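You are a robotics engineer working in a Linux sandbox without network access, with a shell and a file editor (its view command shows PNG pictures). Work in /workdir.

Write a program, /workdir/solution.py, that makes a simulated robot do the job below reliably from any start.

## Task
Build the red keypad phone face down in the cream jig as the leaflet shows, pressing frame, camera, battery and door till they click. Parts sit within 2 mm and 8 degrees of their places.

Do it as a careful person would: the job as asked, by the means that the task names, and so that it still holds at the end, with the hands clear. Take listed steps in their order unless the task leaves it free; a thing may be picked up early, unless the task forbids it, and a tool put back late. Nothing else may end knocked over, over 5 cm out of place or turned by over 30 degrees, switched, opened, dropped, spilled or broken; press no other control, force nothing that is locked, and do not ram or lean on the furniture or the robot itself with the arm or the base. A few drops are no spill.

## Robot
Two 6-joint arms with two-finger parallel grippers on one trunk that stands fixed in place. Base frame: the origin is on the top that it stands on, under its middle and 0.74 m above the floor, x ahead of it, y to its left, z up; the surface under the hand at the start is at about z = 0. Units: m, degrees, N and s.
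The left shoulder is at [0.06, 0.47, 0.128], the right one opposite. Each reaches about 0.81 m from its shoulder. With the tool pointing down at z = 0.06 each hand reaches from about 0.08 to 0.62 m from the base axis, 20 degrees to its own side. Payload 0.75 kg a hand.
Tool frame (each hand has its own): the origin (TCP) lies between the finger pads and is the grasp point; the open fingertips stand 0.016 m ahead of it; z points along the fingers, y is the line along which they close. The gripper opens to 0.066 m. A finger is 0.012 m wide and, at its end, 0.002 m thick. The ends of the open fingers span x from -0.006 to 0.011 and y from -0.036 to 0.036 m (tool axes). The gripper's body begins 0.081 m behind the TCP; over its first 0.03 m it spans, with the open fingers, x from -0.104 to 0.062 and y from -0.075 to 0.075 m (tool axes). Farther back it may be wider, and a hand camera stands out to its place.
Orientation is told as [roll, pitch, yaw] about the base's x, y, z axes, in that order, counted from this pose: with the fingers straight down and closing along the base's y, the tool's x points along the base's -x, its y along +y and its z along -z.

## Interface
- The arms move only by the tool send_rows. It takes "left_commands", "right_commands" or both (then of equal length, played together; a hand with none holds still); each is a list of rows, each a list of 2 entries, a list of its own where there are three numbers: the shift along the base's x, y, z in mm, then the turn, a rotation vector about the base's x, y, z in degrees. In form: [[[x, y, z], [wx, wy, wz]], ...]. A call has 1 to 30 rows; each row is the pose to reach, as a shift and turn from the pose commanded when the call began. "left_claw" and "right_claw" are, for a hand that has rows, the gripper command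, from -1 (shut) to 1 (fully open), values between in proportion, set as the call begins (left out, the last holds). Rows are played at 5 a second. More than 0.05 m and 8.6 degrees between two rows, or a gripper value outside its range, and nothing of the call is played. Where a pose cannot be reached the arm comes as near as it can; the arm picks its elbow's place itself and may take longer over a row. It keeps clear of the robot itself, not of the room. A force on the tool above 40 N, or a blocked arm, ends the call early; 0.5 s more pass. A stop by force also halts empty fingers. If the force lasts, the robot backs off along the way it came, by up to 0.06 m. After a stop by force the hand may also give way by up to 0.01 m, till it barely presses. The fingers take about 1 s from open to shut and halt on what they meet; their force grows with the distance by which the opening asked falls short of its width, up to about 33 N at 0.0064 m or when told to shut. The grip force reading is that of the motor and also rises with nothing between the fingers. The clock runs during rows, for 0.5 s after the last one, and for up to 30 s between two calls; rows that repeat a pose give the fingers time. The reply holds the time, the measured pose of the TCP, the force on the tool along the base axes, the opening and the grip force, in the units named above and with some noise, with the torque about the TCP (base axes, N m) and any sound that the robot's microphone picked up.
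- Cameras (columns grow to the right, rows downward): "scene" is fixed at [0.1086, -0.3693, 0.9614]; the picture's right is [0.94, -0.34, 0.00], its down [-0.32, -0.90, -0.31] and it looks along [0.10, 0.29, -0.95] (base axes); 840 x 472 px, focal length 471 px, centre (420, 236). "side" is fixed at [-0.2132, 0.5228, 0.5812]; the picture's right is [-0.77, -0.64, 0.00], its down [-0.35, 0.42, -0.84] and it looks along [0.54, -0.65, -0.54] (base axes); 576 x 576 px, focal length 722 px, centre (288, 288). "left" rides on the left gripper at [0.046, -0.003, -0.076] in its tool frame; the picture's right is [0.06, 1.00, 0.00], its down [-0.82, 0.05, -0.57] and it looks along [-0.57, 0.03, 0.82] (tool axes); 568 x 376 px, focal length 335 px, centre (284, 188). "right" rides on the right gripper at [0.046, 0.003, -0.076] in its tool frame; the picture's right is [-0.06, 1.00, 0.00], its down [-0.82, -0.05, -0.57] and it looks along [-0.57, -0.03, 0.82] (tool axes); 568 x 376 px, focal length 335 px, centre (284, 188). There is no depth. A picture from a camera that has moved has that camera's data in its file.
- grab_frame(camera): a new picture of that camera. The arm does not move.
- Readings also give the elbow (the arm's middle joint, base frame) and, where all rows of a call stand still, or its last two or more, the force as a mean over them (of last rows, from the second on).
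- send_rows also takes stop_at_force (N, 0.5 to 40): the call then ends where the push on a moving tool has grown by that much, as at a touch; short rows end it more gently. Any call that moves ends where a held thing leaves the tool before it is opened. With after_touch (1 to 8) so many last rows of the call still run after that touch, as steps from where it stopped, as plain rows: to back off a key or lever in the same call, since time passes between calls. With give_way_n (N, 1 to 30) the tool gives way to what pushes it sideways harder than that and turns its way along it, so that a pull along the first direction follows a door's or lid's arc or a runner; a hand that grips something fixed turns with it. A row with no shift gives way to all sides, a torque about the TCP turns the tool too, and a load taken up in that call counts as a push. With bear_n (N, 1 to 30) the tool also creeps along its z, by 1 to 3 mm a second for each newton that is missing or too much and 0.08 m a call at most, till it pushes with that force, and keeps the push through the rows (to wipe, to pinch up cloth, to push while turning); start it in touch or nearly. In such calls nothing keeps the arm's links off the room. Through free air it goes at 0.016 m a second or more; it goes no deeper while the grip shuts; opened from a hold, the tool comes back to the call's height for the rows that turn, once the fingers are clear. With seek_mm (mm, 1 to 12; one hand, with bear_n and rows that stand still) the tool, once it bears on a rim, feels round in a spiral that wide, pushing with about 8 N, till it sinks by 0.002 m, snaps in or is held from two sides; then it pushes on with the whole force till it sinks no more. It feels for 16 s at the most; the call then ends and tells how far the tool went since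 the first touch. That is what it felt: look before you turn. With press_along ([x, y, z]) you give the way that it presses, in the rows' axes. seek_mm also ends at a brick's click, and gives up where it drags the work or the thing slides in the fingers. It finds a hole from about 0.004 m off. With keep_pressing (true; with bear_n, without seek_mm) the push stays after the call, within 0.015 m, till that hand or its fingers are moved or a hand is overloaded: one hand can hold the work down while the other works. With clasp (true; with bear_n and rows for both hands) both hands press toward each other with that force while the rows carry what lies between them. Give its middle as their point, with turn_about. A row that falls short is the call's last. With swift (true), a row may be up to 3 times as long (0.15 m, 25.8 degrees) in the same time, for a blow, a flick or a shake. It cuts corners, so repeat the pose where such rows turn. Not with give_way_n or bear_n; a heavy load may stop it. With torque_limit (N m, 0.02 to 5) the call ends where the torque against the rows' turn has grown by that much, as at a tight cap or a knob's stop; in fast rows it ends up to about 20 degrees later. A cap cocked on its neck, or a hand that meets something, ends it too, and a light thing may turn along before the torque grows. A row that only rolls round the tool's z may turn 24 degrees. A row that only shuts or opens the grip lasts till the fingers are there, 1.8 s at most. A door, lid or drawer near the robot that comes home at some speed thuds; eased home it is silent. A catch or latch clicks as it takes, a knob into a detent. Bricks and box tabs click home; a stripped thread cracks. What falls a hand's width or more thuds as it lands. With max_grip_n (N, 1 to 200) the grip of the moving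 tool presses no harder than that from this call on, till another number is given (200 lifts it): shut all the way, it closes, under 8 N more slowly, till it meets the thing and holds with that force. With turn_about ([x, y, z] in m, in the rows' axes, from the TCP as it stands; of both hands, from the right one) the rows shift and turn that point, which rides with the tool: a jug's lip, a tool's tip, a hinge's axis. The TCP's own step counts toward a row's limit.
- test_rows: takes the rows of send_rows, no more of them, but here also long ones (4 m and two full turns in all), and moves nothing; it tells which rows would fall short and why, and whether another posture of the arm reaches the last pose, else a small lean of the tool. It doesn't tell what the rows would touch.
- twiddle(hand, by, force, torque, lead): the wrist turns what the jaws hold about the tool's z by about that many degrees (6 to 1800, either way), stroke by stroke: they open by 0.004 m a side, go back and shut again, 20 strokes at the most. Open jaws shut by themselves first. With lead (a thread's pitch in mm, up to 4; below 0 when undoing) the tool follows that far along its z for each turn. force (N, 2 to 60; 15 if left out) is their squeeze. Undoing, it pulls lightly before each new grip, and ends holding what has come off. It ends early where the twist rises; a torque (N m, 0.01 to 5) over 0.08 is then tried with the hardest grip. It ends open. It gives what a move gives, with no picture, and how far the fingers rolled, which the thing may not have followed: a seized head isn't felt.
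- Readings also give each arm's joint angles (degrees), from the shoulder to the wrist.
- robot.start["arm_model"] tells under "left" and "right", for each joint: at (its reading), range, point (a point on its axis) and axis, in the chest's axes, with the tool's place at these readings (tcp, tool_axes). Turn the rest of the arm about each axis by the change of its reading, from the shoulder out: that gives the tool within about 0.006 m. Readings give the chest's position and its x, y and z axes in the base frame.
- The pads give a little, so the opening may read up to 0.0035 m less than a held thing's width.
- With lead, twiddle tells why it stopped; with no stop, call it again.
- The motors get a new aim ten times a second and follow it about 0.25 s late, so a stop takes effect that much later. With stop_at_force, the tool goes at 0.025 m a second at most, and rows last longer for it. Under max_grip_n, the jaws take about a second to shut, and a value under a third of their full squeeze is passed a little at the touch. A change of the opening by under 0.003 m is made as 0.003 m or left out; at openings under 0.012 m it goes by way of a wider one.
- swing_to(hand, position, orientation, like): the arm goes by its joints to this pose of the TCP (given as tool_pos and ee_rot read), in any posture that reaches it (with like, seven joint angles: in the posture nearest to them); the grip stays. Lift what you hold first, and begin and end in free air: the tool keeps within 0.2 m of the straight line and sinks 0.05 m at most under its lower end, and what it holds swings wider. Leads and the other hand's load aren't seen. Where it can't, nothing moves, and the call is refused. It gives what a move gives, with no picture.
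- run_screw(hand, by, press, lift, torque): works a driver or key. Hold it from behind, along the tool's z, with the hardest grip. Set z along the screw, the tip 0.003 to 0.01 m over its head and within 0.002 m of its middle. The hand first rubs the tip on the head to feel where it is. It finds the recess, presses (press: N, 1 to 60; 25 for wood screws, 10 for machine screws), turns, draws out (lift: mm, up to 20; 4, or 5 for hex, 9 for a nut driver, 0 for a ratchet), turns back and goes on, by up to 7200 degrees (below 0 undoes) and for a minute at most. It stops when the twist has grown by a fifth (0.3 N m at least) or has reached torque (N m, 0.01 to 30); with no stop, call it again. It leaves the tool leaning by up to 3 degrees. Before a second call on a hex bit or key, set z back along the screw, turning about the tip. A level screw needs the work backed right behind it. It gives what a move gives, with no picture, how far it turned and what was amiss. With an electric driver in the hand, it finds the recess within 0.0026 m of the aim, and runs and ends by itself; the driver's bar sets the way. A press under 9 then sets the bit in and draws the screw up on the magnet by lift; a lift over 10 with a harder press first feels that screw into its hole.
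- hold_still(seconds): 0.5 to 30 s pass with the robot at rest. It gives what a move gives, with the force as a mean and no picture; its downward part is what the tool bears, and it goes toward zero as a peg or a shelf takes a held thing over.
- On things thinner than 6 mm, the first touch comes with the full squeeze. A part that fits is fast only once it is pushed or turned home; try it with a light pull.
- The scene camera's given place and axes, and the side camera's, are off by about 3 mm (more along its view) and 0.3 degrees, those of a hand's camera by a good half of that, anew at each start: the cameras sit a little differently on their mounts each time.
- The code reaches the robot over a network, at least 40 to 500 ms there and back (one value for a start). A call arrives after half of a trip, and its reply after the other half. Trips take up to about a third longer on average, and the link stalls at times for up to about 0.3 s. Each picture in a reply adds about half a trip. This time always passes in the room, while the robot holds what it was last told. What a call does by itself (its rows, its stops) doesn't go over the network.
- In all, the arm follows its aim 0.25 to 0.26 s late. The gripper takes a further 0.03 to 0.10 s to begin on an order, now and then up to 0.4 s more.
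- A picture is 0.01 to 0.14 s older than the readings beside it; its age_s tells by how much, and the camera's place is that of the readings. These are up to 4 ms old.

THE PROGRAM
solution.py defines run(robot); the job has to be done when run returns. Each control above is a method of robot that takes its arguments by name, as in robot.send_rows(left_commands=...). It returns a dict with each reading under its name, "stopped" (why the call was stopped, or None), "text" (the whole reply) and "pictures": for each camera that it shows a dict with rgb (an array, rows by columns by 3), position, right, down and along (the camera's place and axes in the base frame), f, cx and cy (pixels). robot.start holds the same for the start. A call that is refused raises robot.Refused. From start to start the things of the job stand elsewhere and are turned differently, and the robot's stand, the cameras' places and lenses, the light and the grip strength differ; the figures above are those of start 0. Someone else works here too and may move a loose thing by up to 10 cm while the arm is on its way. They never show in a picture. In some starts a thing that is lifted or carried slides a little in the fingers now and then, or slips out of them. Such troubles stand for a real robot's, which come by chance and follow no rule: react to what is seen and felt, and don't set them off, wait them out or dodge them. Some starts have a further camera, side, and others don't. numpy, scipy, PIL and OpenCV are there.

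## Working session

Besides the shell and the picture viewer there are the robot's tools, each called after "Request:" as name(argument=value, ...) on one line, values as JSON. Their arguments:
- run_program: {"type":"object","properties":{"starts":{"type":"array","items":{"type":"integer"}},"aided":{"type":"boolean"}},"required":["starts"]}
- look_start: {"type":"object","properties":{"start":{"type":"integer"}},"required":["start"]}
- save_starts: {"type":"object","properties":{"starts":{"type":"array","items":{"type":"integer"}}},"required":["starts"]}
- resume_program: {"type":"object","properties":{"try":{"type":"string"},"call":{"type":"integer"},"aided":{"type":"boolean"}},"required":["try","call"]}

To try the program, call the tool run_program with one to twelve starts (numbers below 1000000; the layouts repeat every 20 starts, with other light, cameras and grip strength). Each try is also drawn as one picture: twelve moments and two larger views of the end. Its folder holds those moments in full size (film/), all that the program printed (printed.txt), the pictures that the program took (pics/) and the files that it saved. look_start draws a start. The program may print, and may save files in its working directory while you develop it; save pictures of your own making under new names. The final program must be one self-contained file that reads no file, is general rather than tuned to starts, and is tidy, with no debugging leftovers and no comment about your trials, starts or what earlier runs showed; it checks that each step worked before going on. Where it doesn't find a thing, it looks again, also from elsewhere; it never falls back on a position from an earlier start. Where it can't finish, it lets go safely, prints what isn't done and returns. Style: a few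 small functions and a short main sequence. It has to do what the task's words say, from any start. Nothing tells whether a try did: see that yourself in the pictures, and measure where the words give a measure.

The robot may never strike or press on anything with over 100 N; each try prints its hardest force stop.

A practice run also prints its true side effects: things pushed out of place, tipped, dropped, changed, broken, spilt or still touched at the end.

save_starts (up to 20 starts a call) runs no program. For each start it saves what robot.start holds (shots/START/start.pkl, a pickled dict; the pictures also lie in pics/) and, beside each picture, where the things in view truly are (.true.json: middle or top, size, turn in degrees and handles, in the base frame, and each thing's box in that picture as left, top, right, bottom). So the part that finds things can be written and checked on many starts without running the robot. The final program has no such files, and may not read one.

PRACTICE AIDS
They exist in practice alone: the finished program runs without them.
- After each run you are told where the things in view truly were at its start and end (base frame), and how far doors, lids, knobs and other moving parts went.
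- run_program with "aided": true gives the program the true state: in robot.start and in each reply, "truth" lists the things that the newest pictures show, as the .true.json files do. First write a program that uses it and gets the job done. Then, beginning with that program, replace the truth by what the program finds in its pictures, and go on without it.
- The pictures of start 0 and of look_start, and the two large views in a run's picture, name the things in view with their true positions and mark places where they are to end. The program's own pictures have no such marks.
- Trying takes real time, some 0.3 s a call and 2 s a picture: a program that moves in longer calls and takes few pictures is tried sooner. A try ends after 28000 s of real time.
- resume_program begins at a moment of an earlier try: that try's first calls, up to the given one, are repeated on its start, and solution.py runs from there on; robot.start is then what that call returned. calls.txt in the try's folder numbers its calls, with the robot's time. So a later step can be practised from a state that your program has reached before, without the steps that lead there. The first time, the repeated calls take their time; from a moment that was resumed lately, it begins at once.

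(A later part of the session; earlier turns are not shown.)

```bash
cd /workdir; head -75 runs/021_start0/printed.txt | cut -c1-170
```

```text
cal right [-2.51  0.36 -0.11  6.66  0.78 -5.24 -0.06 -0.73  0.4   0.06 -0.17  0.11  0.14 -0.62] [261.13  14.18  11.99  -0.     0.   -90.12] t 53.3
cal left [-1.23 -0.42 -0.09  2.84  1.22  2.92 -1.74 -0.3   2.51 -0.1   0.04  0.15  0.27  0.27] [258.39   9.36  11.94   0.    -0.   -90.01] t 98.4
     sight n452 score 0.20 shown 0.64 [ 1.97  1.72  4.1  -0.86 -0.45 -0.14]
     sight n452 score 0.68 shown 0.90 [ -0.67  -4.12   6.94  -2.26 -10.97  -6.79]
     sight n452 score 0.99 shown 0.80 [ 2.35  0.69 -6.34 -0.31  0.01 -0.19]
 located #53 front housing left [214.23 183.98  19.92 -76.  ] true [216. 182.  16.  23. -77.] hold [0. 0.]
   settle True 3 calls [ 0.31  0.05 -0.1  -0.08 -0.06  0.02]
 picked #58 width 0.0 force 18.9 hold [-0.23  0.   -1.06 -0.17  0.01  0.09]
     sight n452 score 0.00 shown 0.40 [ 0.  0. -0.  0. -0.  0.]
     sight n308 score 1.00 shown 0.18 [-0.    0.27 -0.1   0.   -0.    0.03]
   aim #60 hold [-0.23  0.   -1.06 -0.17  0.01  0.09] part on seat [ 0.67 -1.66  9.03  0.06 -0.07 -0.03]
   settle True 2 calls [-0.24  0.39 -0.9  -0.15  0.27 -0.18]
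   settle True 5 calls [-0.1   0.04 -0.33 -0.03  0.1   0.2 ]
     sight n452 score 0.00 shown 0.40 [-0.  0.  0. -0. -0. -0.]
     sight n308 score 1.00 shown 0.19 [ 0.23  0.29  0.2   0.01 -0.02  0.  ]
   aim #68 hold [-0.23  0.   -1.06 -0.17  0.01  0.09] part on seat [-0.22  0.22  2.42  0.    0.1   0.24]
     sight n308 score 0.98 shown 0.61 [-0.14  0.17  0.07  0.04  0.02  0.01]
     sight n452 score 0.03 shown 0.73 [-0.01 -0.52  0.02  0.01 -0.06 -1.55]
FIT #72 t133 front housing [-0.01 -0.52 -1.55] true [216. 182.  16.  23. -77.]
     sight n108 score 0.99 shown 1.00 [ 0.   -0.31  0.41 -0.12  0.36 -0.43]
     sight n108 score 0.98 shown 1.00 [-0.18  0.13 -0.72  0.03 -0.37 -0.04]
 located #76 display left [290.38 144.76  16.24 -85.07] true [292. 145.  16.  19. -85.] hold [0. 0.]
   settle True 5 calls [ 0.34  0.54 -0.03 -0.01 -0.07 -0.02]
 picked #83 width 33.5 force 9.4 hold [-0.35  0.   -1.45 -0.16  0.05 -0.07]
     sight n108 score 0.94 shown 0.81 [ 0.86  0.07 -0.04  0.22  0.11  0.19]
     sight n760 score 0.49 shown 0.25 [-0.05  0.31  0.12  0.01  0.02  0.04]
   aim #85 hold [ 0.51  0.07 -1.49  0.06  0.16  0.12] part on seat [ 0.44 -0.67  9.64  0.3   0.16  0.42]
   settle True 3 calls [ 0.3   0.07 -1.05  0.22 -0.33 -0.14]
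   settle True 4 calls [ 0.22  0.13  0.58  0.12 -0.05 -0.15]
     sight n108 score 0.99 shown 0.81 [ 0.01 -0.03  0.02 -0.32 -0.04 -0.08]
     sight n760 score 0.51 shown 0.24 [-0.06  0.29  0.02 -0.    0.01 -0.  ]
   aim #93 hold [ 0.52  0.04 -1.46 -0.25  0.12  0.04] part on seat [ 0.25  0.35  2.93 -0.13 -0.14 -0.18]
     sight n760 score 0.61 shown 0.35 [ 0.02  0.41 -0.03 -0.01  0.02  0.04]
     sight n108 score 0.90 shown 1.00 [ 0.54  0.43 -1.57 -0.14 -0.23 -0.16]
FIT #97 t168 display [ 0.54  0.43 -0.16] true [259. -12.  12.  15. -92.]
     sight n172 score 1.00 shown 1.00 [ 0.26 -0.04  0.18 -0.27  0.16 -0.6 ]
     sight n172 score 0.97 shown 1.00 [-0.39  0.09  0.23 -0.67 -0.28 -0.04]
 located #101 keymat left [283.51 220.56  16.23 -85.18] true [286. 221.  16.  19. -85.] hold [0. 0.]
   settle True 3 calls [-0.41  0.08 -0.27 -0.09  0.26 -0.1 ]
 picked #106 width 35.5 force 7.1 hold [-0.15  0.   -1.12 -0.02 -0.06  0.13]
     sight n172 score 0.80 shown 0.88 [ 0.18  0.09  0.08 -0.47 -0.16 -0.03]
     sight n784 score 0.49 shown 0.45 [ 0.39  0.1  -0.01  0.05  0.02  0.  ]
   aim #108 hold [ 0.03  0.09 -1.04 -0.49 -0.22  0.1 ] part on seat [ 0.56 -2.    7.92 -0.46 -0.04  0.  ]
   settle True 2 calls [ 0.6  -0.48 -0.88 -0.12  0.09  0.22]
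   settle True 3 calls [-0.12  0.03  0.02 -0.12  0.06  0.03]
     sight n172 score 0.83 shown 0.88 [ 0.    0.01  0.04 -0.33 -0.74 -0.07]
     sight n784 score 0.42 shown 0.45 [ 0.34  0.04 -0.09  0.02  0.02 -0.  ]
   aim #114 hold [ 0.03  0.1  -1.   -0.82 -0.96  0.03] part on seat [ 0.02  0.16  2.35 -0.31 -0.71 -0.05]
     sight n784 score 0.46 shown 0.62 [ 0.13  0.1  -0.12  0.01  0.03 -0.01]
     sight n172 score 0.91 shown 1.00 [ 0.31  0.2  -0.59 -0.65 -0.23 -0.02]
FIT #118 t197 keymat [ 0.31  0.2  -0.01] true [260.  32.  12.  15. -91.]
     sight n24 score 0.33 shown 1.00 [-0.04  0.1  -0.3  -0.   -0.04  0.6 ]
     sight n24 score 0.29 shown 1.00 [ 0.72  0.3  -0.74 -0.11  0.01 -1.08]
     sight n24 score 0.33 shown 1.00 [-0.04  0.1  -0.3  -0.   -0.04  0.6 ]
     sight n24 score 0.25 shown 1.00 [ 0.13  0.29 -0.15 -0.02  0.02 -0.61]
     sight n24 score 1.00 shown 1.00 [-0.4   0.64 -0.87 -0.15  0.01  1.18]
     sight n24 score 1.00 shown 1.00 [ 0.26  0.1   1.03  0.03 -0.    0.92]
 located #133 microphone right [ 218.34 -177.72   16.71  -70.91] true [ 218. -182.   16.   19.  -71.] hold [  0. 180.]
   settle True 3 calls [-0.44 -0.    0.15  0.09  0.33 -0.17]
 picked #138 width 7.0 force 21.0 hold [  -0.95    0.     -1.62   -0.27   -0.05 -179.82]
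     sight n24 score 1.00 shown 0.67 [-1.06  0.05  0.01 -0.02 -0.06 -0.12]
     sight n776 score 0.63 shown 0.27 [-0.01  0.76  0.08  0.02 -0.03  0.07]
   aim #140 hold [   0.11   -0.04   -1.61   -0.29   -0.11 -179.94] part on seat [-0.4  -1.94  7.69 -0.26 -0.53 -0.23]
   settle True 3 calls [-0.5   0.03 -0.78  0.08  0.07  0.35]
   settle True 4 calls [ 0.16 -0.03  0.3   0.01  0.05  0.26]
     sight n24 score 1.00 shown 0.71 [-0.01 -0.02 -0.01  0.    0.01  0.33]
     sight n776 score 0.61 shown 0.27 [ 0.07  0.62  0.07  0.02 -0.02  0.07]
   aim #148 hold [   0.12   -0.03   -1.62   -0.29   -0.1  -179.61] part on seat [-0.24  0.63  2.58 -0.07 -0.07  0.62]
   settle True 1 calls [ 0.04 -0.09  0.52  0.07  0.13  0.49]
     sight n24 score 0.94 shown 0.71 [ 0.01 -0.   -0.01 -0.    0.01  0.22]
     sight n776 score 0.60 shown 0.27 [ 0.09  0.62  0.09  0.01 -0.01  0.07]
   aim #150 hold [   0.11   -0.03   -1.63   -0.29   -0.08 -179.39] part on seat [ 0.12  0.42  2.78 -0.1  -0.17  0.78]
     sight n776 score 0.71 shown 0.37 [ 0.15  0.83  0.01  0.01 -0.06  0.07]
     sight n24 score 1.00 shown 1.00 [ 0.6   0.44 -0.11  0.01  0.08 -0.46]
FIT #154 t247 microphone [ 0.6   0.44 -0.46] true [261.  58.  12.  15. -92.]
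```

View /workdir/runs/021_start0/film.png

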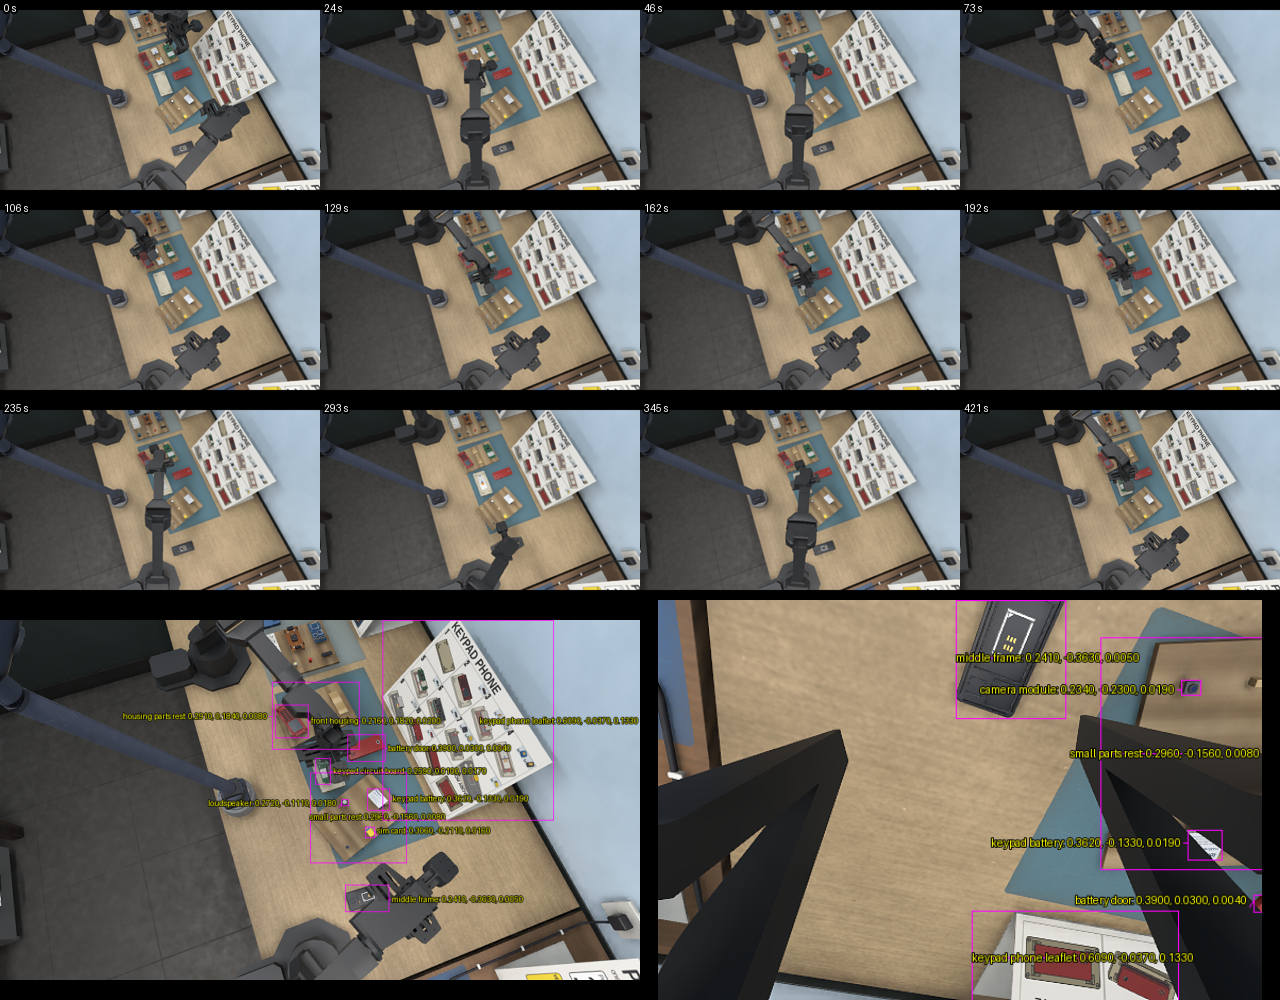

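```bash
cd /workdir; ls; ls src dev runs; wc -l src/*.py dev/*.py; cat src/a_geo.py src/b_vision.py
```

```text
dev
pics
runs
shots
solution.py
src
start0
dev:
Ts.pkl
a.png
b.png
base0.py
base1.py
cal.pkl
calcam.py
f1.py
f2.py
gba.pkl
gba.py
hooks.py
hous.pkl
k1.py
kin.py
lib.py
m1.py
m2.py
m3.py
m4.py
m5.py
m6.py
mk.py
mont.py
n1.py
n2.py
n3.py
n4.py
n5.py
n6.py
n7.py
o1.py
o2.py
o3.py
o4.py
o5.py
o6.py
o7.py
o8.py
o9.py
off.py
p1.py
p2.py
s1.py
sheet.py
sheet0.png
sheet1.png
sheet2.png
sheet3.png
top.py
tops.png
vis.py
x1.py
x2.py
x3.py
x4.py
x5.py

runs:
002_start3
003_start0
004_start0
005_start0
006_start0
006_start5
007_start0
008_start0
009_start0
010_start0
011_start0
012_start0
013_start0
014_start0
015_start0
016_start0
017_start0
018_start0
019_start0
020_start0
021_start0

src:
a_geo.py
b_vision.py
c_parts.py
d_arm.py
e_task.py
   107 src/a_geo.py
   144 src/b_vision.py
    80 src/c_parts.py
   239 src/d_arm.py
   217 src/e_task.py
    30 dev/base0.py
    43 dev/base1.py
    10 dev/calcam.py
    19 dev/f1.py
    10 dev/f2.py
   108 dev/gba.py
    65 dev/hooks.py
    33 dev/k1.py
    80 dev/kin.py
     5 dev/lib.py
    14 dev/m1.py
    17 dev/m2.py
    14 dev/m3.py
    28 dev/m4.py
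    23 dev/m5.py
    10 dev/m6.py
     5 dev/mk.py
    14 dev/mont.py
     9 dev/n1.py
     7 dev/n2.py
     6 dev/n3.py
    14 dev/n4.py
     8 dev/n5.py
    19 dev/n6.py
    39 dev/n7.py
    14 dev/o1.py
    20 dev/o2.py
    18 dev/o3.py
    21 dev/o4.py
    17 dev/o5.py
    17 dev/o6.py
    19 dev/o7.py
    16 dev/o8.py
    10 dev/o9.py
    43 dev/off.py
    12 dev/p1.py
    13 dev/p2.py
    19 dev/s1.py
    11 dev/sheet.py
    16 dev/top.py
   128 dev/vis.py
     6 dev/x1.py
     7 dev/x2.py
    17 dev/x3.py
    21 dev/x4.py
    18 dev/x5.py
  1880 total
"""Builds the keypad phone in its jig.  Lengths are in mm, poses are 4 x 4 matrices."""
import contextlib
import copy
import functools
import itertools

import cv2
import numpy as np
from scipy.spatial.transform import Rotation

RAD = np.pi / 180


class Trouble(Exception):
    """A step that could not be done."""


# ---------------------------------------------------------------- poses

def pose(place=(0, 0, 0), turn=np.eye(3)):
    T = np.eye(4)
    T[:3, :3], T[:3, 3] = turn, place
    return T


def flat(x=0, y=0, z=0, yaw=0):
    c, s = np.cos(yaw * RAD), np.sin(yaw * RAD)
    return pose((x, y, z), [[c, -s, 0], [s, c, 0], [0, 0, 1]])


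def nudge(v):
    """Pose from a shift and a rotation vector in degrees."""
    return pose(v[:3], cv2.Rodrigues(np.array(v[3:6], float) * RAD)[0])


def gap(A, B):
    """Shift and rotation vector in degrees that lead from pose B to pose A."""
    turn = Rotation.from_matrix(A[:3, :3] @ B[:3, :3].T).as_rotvec(degrees=True)
    return np.r_[A[:3, 3] - B[:3, 3], turn]


def inv(T):
    return pose(-T[:3, 3] @ T[:3, :3], T[:3, :3].T)


def carry(T, points):
    return np.asarray(points, float) @ T[:3, :3].T + T[:3, 3]


def heading(T):
    return np.arctan2(T[1, 0], T[0, 0]) / RAD


def raised(T, by):
    return flat(z=by) @ T


def wrap(angle, period=360):
    return (angle + period / 2) % period - period / 2


def norm(v):
    return np.linalg.norm(v, axis=-1)


# ---------------------------------------------------------------- edges of things
# An edge sample is a row: point, height of the point when its side faces the camera,
# direction along the edge (counter-clockwise), and the colour change from inside to outside.

LIGHTER, DARKER = (1, 1, 1), (-1, -1, -1)
FROM_RED, TO_RED, FROM_GOLD, FROM_BLUE = (-1, 1, .3), (1, -.5, -.5), (-.6, -1, .6), (1, .3, -.6)


def samples(points, directions, change, foot=None):
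    change = np.tile(np.array(change) / norm(change), (len(points), 1))
    low = points[:, 2] if foot is None else np.full(len(points), foot)
    return np.c_[points, low, directions / norm(directions)[:, None], change]


def line(a, b, change, foot=None, count=None):
    a, b = np.array(a, float), np.array(b, float)
    count = count or max(2, round(norm(b - a) / 1.6))
    steps = (np.arange(count)[:, None] + .5) / count
    return samples(a + (b - a) * steps, np.tile(b - a, (count, 1)), change, foot)


def disc(x, y, z, radius, change, foot=None, count=16):
    a = (np.arange(count) + .5) * 2 * np.pi / count
    c, s = np.cos(a), np.sin(a)
    return samples(np.c_[x + radius * c, y + radius * s, z + 0 * a], np.c_[-s, c, 0 * a], change, foot)


def panel(x, y, z, length, width, change, corner=.6, foot=None):
    a, b, c = length / 2, width / 2, corner
    sides = [((c - a, -b), (a - c, -b)), ((a, c - b), (a, b - c)), ((a - c, b), (c - a, b)), ((-a, b - c), (-a, c - b))]
    rows = [line((x + p[0], y + p[1], z), (x + q[0], y + q[1], z), change, foot) for p, q in sides]
    if corner > 3:
        ring = disc(x, y, z, corner, change, foot)
        ring[:, :2] += np.sign(ring[:, :2] - (x, y)) * (a - c, b - c)
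        rows.append(ring)
    return np.vstack(rows)



def moved(edges, T):
    points = carry(T, edges[:, :3])
    return np.c_[points, edges[:, 3] + points[:, 2] - edges[:, 2], edges[:, 4:7] @ T[:3, :3].T, edges[:, 7:]]


# ---------------------------------------------------------------- seeing

def camera_pose(picture):
    axes = np.transpose([picture["right"], picture["down"], picture["along"]])
    return pose(1000 * np.array(picture["position"]), Rotation.from_matrix(axes).as_matrix())


class View:
    """A picture, the pose of its camera, and the pixels in which nothing is in the way."""

    def __init__(self, picture):
        self.image = cv2.GaussianBlur(np.asarray(picture["rgb"], "f4") / 255, (0, 0), .5)
        self.focal, self.centre = picture["f"], np.array([picture["cx"], picture["cy"]]) - .5
        self.pose = camera_pose(picture)
        self.clear = np.zeros(self.image.shape[:2], "f4")
        self.clear[3:-3, 3:-3] = 1

    def pixels(self, seen):
        """Pixels of points that are given in the camera's axes."""
        return seen[..., :2] / np.maximum(seen[..., 2:], 1) * self.focal + self.centre

    def without(self, *bodies):
        """This view, blind to what lies behind convex bodies given by their corners."""
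        view = copy.copy(self)
        view.clear = self.clear.copy()
        for corners in bodies:
            outline = cv2.convexHull(np.int32(np.round(self.pixels(carry(inv(self.pose), corners)))))
            cv2.fillConvexPoly(view.clear, outline, 0)
            cv2.polylines(view.clear, [outline], True, 0, 5)
        return view


def lookup(image, pixels, how=cv2.INTER_CUBIC):
    return cv2.remap(image, np.float32(pixels), None, how)


def facing(edges, eye):
    """The edge points as they show from a place: a side that faces it shows its foot."""
    near = (eye[0] - edges[:, 0]) * edges[:, 5] > (eye[1] - edges[:, 1]) * edges[:, 4]
    return np.c_[edges[:, :2], np.where(near, edges[:, 3], edges[:, 2])]


def trace(view, edges, T, reach):
    """Looks across each edge of a thing at T, in the camera's axes, for its colour change.

    Gives the offsets in pixels, their slopes with the thing's pose, and which are shown and found."""
    points = facing(edges, inv(T)[:3, 3])
    seen = carry(T, points)
    at = view.pixels(seen)
    along = view.pixels(carry(T, points + .1 * edges[:, 4:7])) - at
    along /= norm(along)[:, None] + 1e-9
    across = along[:, ::-1] * (-1, 1)
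    steps = np.arange(-reach - 1, reach + 1.01, .25)
    strip = at[:, None] + across[:, None] * steps[:, None]
    colours = sum(lookup(view.image, strip + k * along[:, None]) for k in (-.8, 0, .8)) / 3
    level = np.einsum("nsc,nc->ns", colours, edges[:, 7:])
    rise = level[:, 4:] - level[:, :-4]
    a, b, c, steps = rise[:, :-2], rise[:, 1:-1], rise[:, 2:], steps[3:-3]
    merit = b * (b >= a) * (b > c) * np.exp(-(steps / reach) ** 2)
    best = np.arange(len(edges)), merit.argmax(1)
    offset = steps[best[1]] + np.clip((a - c)[best] / (2 * (a - 2 * b + c)[best] - 1e-9), -.5, .5) / 4
    shown = (lookup(view.clear, at[None], cv2.INTER_LINEAR)[0] > .99) & (seen[:, 2] > 20)
    slope = np.c_[across * view.focal, -np.sum(across * (at - view.centre), 1)] / seen[:, 2:] @ T[:3, :3]
    return offset, np.c_[slope, np.cross(points, slope) * RAD], shown, shown & (merit[best] > .015)


def local_gap(A, B):
    return gap(inv(B) @ A, np.eye(4))


class Sighting:
    """The pose of a thing in one view, fitted to its edges from a guess with a known spread."""

    def __init__(self, view, edges, guess, spread, reaches=(4, 3, 2, 1.5, 1.5)):
        start = T = inv(view.pose) @ guess
        prior = np.diag(1. / np.square(spread))
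        for reach in reaches:
            offset, slope, shown, found = trace(view, edges, T, reach)
            step = np.zeros(6)
            for _ in range(5):
                weight = found / (1 + ((offset - slope @ step) / max(.5, .3 * reach)) ** 2) ** 2 * 4
                firm, pull = slope.T * weight @ slope, slope.T * weight @ offset
                step = np.linalg.solve(firm + prior, pull - prior @ local_gap(T, start))
            T = T @ nudge(step)
        self.seen, self.pose = T, view.pose @ T
        self.shown = shown.mean()
        self.score = np.sum(found & (abs(offset - slope @ step) < .7)) / max(shown.sum(), 16)
        ray = inv(T)[:3, 3] / np.ptp(edges[:, :2], axis=0).max()
        doubt = np.diag([.13, .13, .13, .08, .08, .04]) ** 2
        doubt[:3, :3] += np.outer(ray, ray) * .2 ** 2
        soften = np.linalg.inv(np.eye(6) + firm @ doubt)
        self.firm, self.pull = soften @ firm, soften @ (pull - firm @ step)


def adjust(sightings, predict, spread):
    """The unknowns, each about 0 within its spread, with which predict() best gives the sightings."""
    def misses(x):
        return np.array([local_gap(T, s.seen) for T, s in zip(predict(x), sightings)])

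    x, prior = np.zeros(len(spread)), np.diag(1. / np.square(spread))
    for _ in range(4):
        miss = misses(x)
        slopes = np.stack([(misses(x + d) - miss) / .01 for d in .01 * np.eye(len(x))], -1)
        firm = prior + sum(J.T @ s.firm @ J for J, s in zip(slopes, sightings))
        pull = sum(J.T @ (s.pull - s.firm @ m) for J, m, s in zip(slopes, miss, sightings))
        x = x + np.linalg.solve(firm, pull - prior @ x)
    return x


def search(view, edges, near, radius, sweep=360):
    """Slides and turns a thing's edges over the level of the pose near; gives the best score and pose."""
    size, level = norm(edges[:, :2]).max(), np.median(edges[:, 2])
    eye = (inv(near) @ view.pose)[:3, 3]
    cell = max(norm(eye) / view.focal, size / 45, radius / 250)
    count, rim = int(radius / cell), int(1.3 * size / cell) + 4
    axis = cell * np.arange(-count - rim, count + rim + 1)
    ground = np.stack([*np.meshgrid(axis, axis), np.full((len(axis),) * 2, level)], -1)
    at = view.pixels(carry(inv(view.pose) @ near, ground))
    blur = .5 * cell * view.focal / norm(eye)
    plan, clear = lookup(cv2.GaussianBlur(view.image, (0, 0), blur), at), lookup(view.clear, at, cv2.INTER_LINEAR)

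    @functools.cache
    def response(change, way):
        shade = plan @ np.float32(change)
        gx, gy = cv2.Sobel(shade, -1, 1, 0, scale=1 / 8), cv2.Sobel(shade, -1, 0, 1, scale=1 / 8)
        steep = np.hypot(gx, gy) + 1e-6
        agree = (gx * float(np.cos(way * np.pi / 8)) + gy * float(np.sin(way * np.pi / 8))) / steep
        return cv2.GaussianBlur(agree * agree * agree * steep / (steep + .015) * clear, (0, 0), .6)

    edges, side, best = edges[::len(edges) // 250 + 1], 2 * count + 1, (-1, near)
    turns = int(sweep * RAD * size / cell / 1.5) + 1
    for yaw in sweep * ((np.arange(turns) + .5) / turns - .5):
        points = carry(flat(yaw=yaw), facing(edges, carry(flat(yaw=-yaw), eye)))
        points += (eye - points) * (level - points[:, 2:]) / (eye[2] - points[:, 2:])
        ways = np.round((np.arctan2(-edges[:, 4], edges[:, 5]) + yaw * RAD) * 8 / np.pi) % 16
        total = np.zeros((side, side), "f4")
        for (u, v), way, change in zip(np.int32(np.round(points[:, :2] / cell)) + rim, ways, edges[:, 7:]):
            total += response(tuple(change), way)[v:v + side, u:u + side]
        _, top, _, (u, v) = cv2.minMaxLoc(total)
        if top / len(edges) > best[0]:
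            best = top / len(edges), near @ flat(cell * (u - count), cell * (v - count), 0, yaw)
    return best
```

```bash
cd /workdir; cat src/c_parts.py
```

```text
# ---------------------------------------------------------------- the kit
# A thing's origin is the middle of its underside (the jig's: of its top); x points to the phone's top end.

class Thing:
    def __init__(self, name, size, edges, period=360):
        self.name, self.size, self.edges, self.period = name, np.array(size, float), np.vstack(edges), period
        self.pose = None        # where it was last seen
        self.built = None       # its pose on the jig, once it is in

    def corners(self, T):
        return carry(T, np.array(list(itertools.product((-.5, .5), (-.5, .5), (0, 1)))) * self.size)

    def goes(self, base, seat, rim, tips, grip=9, click=False):
        """Its seat on another thing; how high the fingertips hold it, and how hard."""
        self.base, self.seat, self.rim, self.tips, self.grip, self.click = base, flat(*seat), rim, tips, grip, click
        return self


def board_outline(z=1):
    corners = [(-44, -21.4), (47.5, -21.4), (47.5, -16), (53, -16), (53, 16), (47.5, 16), (47.5, 21.4),
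               (-44, 21.4), (-44, 16), (-53, 16), (-53, -16), (-44, -16)]
    return [line((*a, z), (*b, z), (1, -1, 0), 0) for a, b in zip(corners, corners[1:] + corners[:1])]


def kit():
    """The jig, and the parts in the leaflet's order."""
    three, gold_edge = (-1, 0, 1), (-1, -.8, -.2)
    jig = Thing("jig", (146, 70, 4), [
        panel(0, 0, 0, 146, 70, (-1, -.6, -.3), 5.2),
        *(disc(67.5 * i, 29 * j, 1, 2.85, (1, 0, -1), count=12) for i in (-1, 1) for j in (-1, 1))], 180)
    housing = Thing("front housing", (112, 48, 5), [
        panel(0, 0, 3, 112, 48, FROM_RED, 5.5, 0), panel(21.9, 0, 1.2, 37.9, 30.9, TO_RED),
        *(panel(7.7 * i - 37.6, 11.35 * j, 1.2, 6.3, 10, TO_RED, 1.5) for i in range(5) for j in three)])
    display = Thing("display", (41, 34, 2.7), [
        panel(0, 0, 2.7, 41, 34, DARKER, 1.5, 0), line((-19, -9.1, 2.7), (-9, -9.1, 2.7), (0, .5, 1)),
        line((-7.9, -8, 2.7), (-7.9, 8, 2.7), (0, .5, 1)), line((-9, 9.1, 2.7), (-19, 9.1, 2.7), (0, .5, 1))])
    keymat = Thing("keymat", (40, 36.2, 2.7), [
        panel(0, 0, 2.7, 40, 36.2, DARKER, 2), disc(14.6, 0, 3.1, 5, (1, 1, .5)),
        *(disc(7.7 * i - 15.6, 11.35 * j, 3.1, 1.3, LIGHTER, count=6) for i in range(4) for j in three)])
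    microphone = Thing("microphone", (8, 8, 3), [
        panel(0, 0, 3, 8, 8, FROM_BLUE, 1.2, 0), disc(0, 0, 3, 2.2, (-1, -.2, 1), count=12)], 90)
    earpiece = Thing("earpiece", (7, 12, 3), [
        panel(0, 0, 3, 7, 12, (1, .7, .3), 1.2, 0), panel(0, 0, 3, 4.4, 8.3, gold_edge)], 180)
    board = Thing("circuit board", (106, 42.8, 2.4), [
        *board_outline(), panel(22, 0, 2.3, 28, 38, DARKER), panel(-19, 0, 1.9, 14, 16, (0, 1, 0), foot=1),
        panel(-49.5, 0, 2.4, 5.9, 7.9, DARKER)])
    frame = Thing("middle frame", (112, 48, 7), [
        panel(0, 0, 5, 112, 48, LIGHTER, 5.5, 0), panel(0, 0, 6.4, 30.4, 20.2, DARKER, 2),
        *(panel(3 * i - 5, 2.53 * j, 5.2, 3.3, 1.5, gold_edge, .3) for i in (-1, 1) for j in three),
        *(disc(27.1, 10 + 3.6 * j, 8.6, 1, gold_edge, count=4) for j in three)])
    camera = Thing("camera", (9, 9, 5), [
        panel(0, 0, 3.9, 9, 9, (1, .5, -.3), .8, 0), disc(0, 0, 6, 1.7, (0, 0, -1), count=12)], 90)
    motor = Thing("vibration motor", (10, 10, 3), [
        disc(0, 0, 3, 4.9, (-.5, -.8, -1), count=20), disc(0, 0, 3, 3.35, (-.2, 0, 1))], 0)
    speaker = Thing("loudspeaker", (17.8, 17.8, 4.5), [
        disc(0, 0, 4.2, 8.9, (1, .7, .3), 0, 28), disc(0, 0, 4.6, 6, DARKER, count=24)], 0)
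    sim = Thing("SIM card", (25, 15, .8), [
        panel(0, 0, .8, 25, 15, FROM_GOLD, 2.9, 0), panel(-8.56, 0, .8, 5, 13, FROM_BLUE)])
    battery = Thing("battery", (53, 34, 4.6), [
        panel(-2.3, 0, 4.6, 48.4, 34, DARKER), line((26.5, -16, 4.6), (26.5, 3, 4.6), (1, .6, 0), 0),
        *(panel(25.1, 9.5 + 3.5 * j, 4.6, 3.25, 2.35, gold_edge, .4) for j in three)])
    door = Thing("battery door", (112, 48, 7.5), [
        panel(0, 0, 5.8, 112, 48, FROM_RED, 5.5, 0), disc(42.4, 0, 7.6, 4.9, (0, -1, -1)),
        disc(42.4, 0, 7.6, 3.7, LIGHTER), *(panel(3 * i - 48.4, -9, 7.7, 1.3, 12, TO_RED, .3) for i in range(5))])
    return jig, [
        housing.goes(jig, (0, 0, 0), 3, 1, 14),
        display.goes(housing, (21.9, 0, 1.2), 2.3, 1.3),
        keymat.goes(housing, (-22.2, 0, 1.2), 2.3, 1.3, 6),
        microphone.goes(housing, (-49, 0, 1.2), 2.3, 1.3),
        earpiece.goes(housing, (49.2, 0, 1.2), 2.3, 1.3),
        board.goes(housing, (0, 0, 4.5), 3, -.8),
        frame.goes(housing, (0, 0, 3), 4.5, 2, 16, click=True),
        camera.goes(frame, (42.3, 0, 5), 3, 2, click=True),
        motor.goes(frame, (-41.5, 12.1, 5), 2.5, 1.3),
        speaker.goes(frame, (-41.5, -9.1, 5), 2.5, 2),
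        sim.goes(frame, (0, 0, 5), 2.5, -.5, 5),
        battery.goes(frame, (0, 0, 6.4), 3, 2.5, 14, click=True),
        door.goes(frame, (0, 0, 5), 4, 2.5, 14, click=True)]
```

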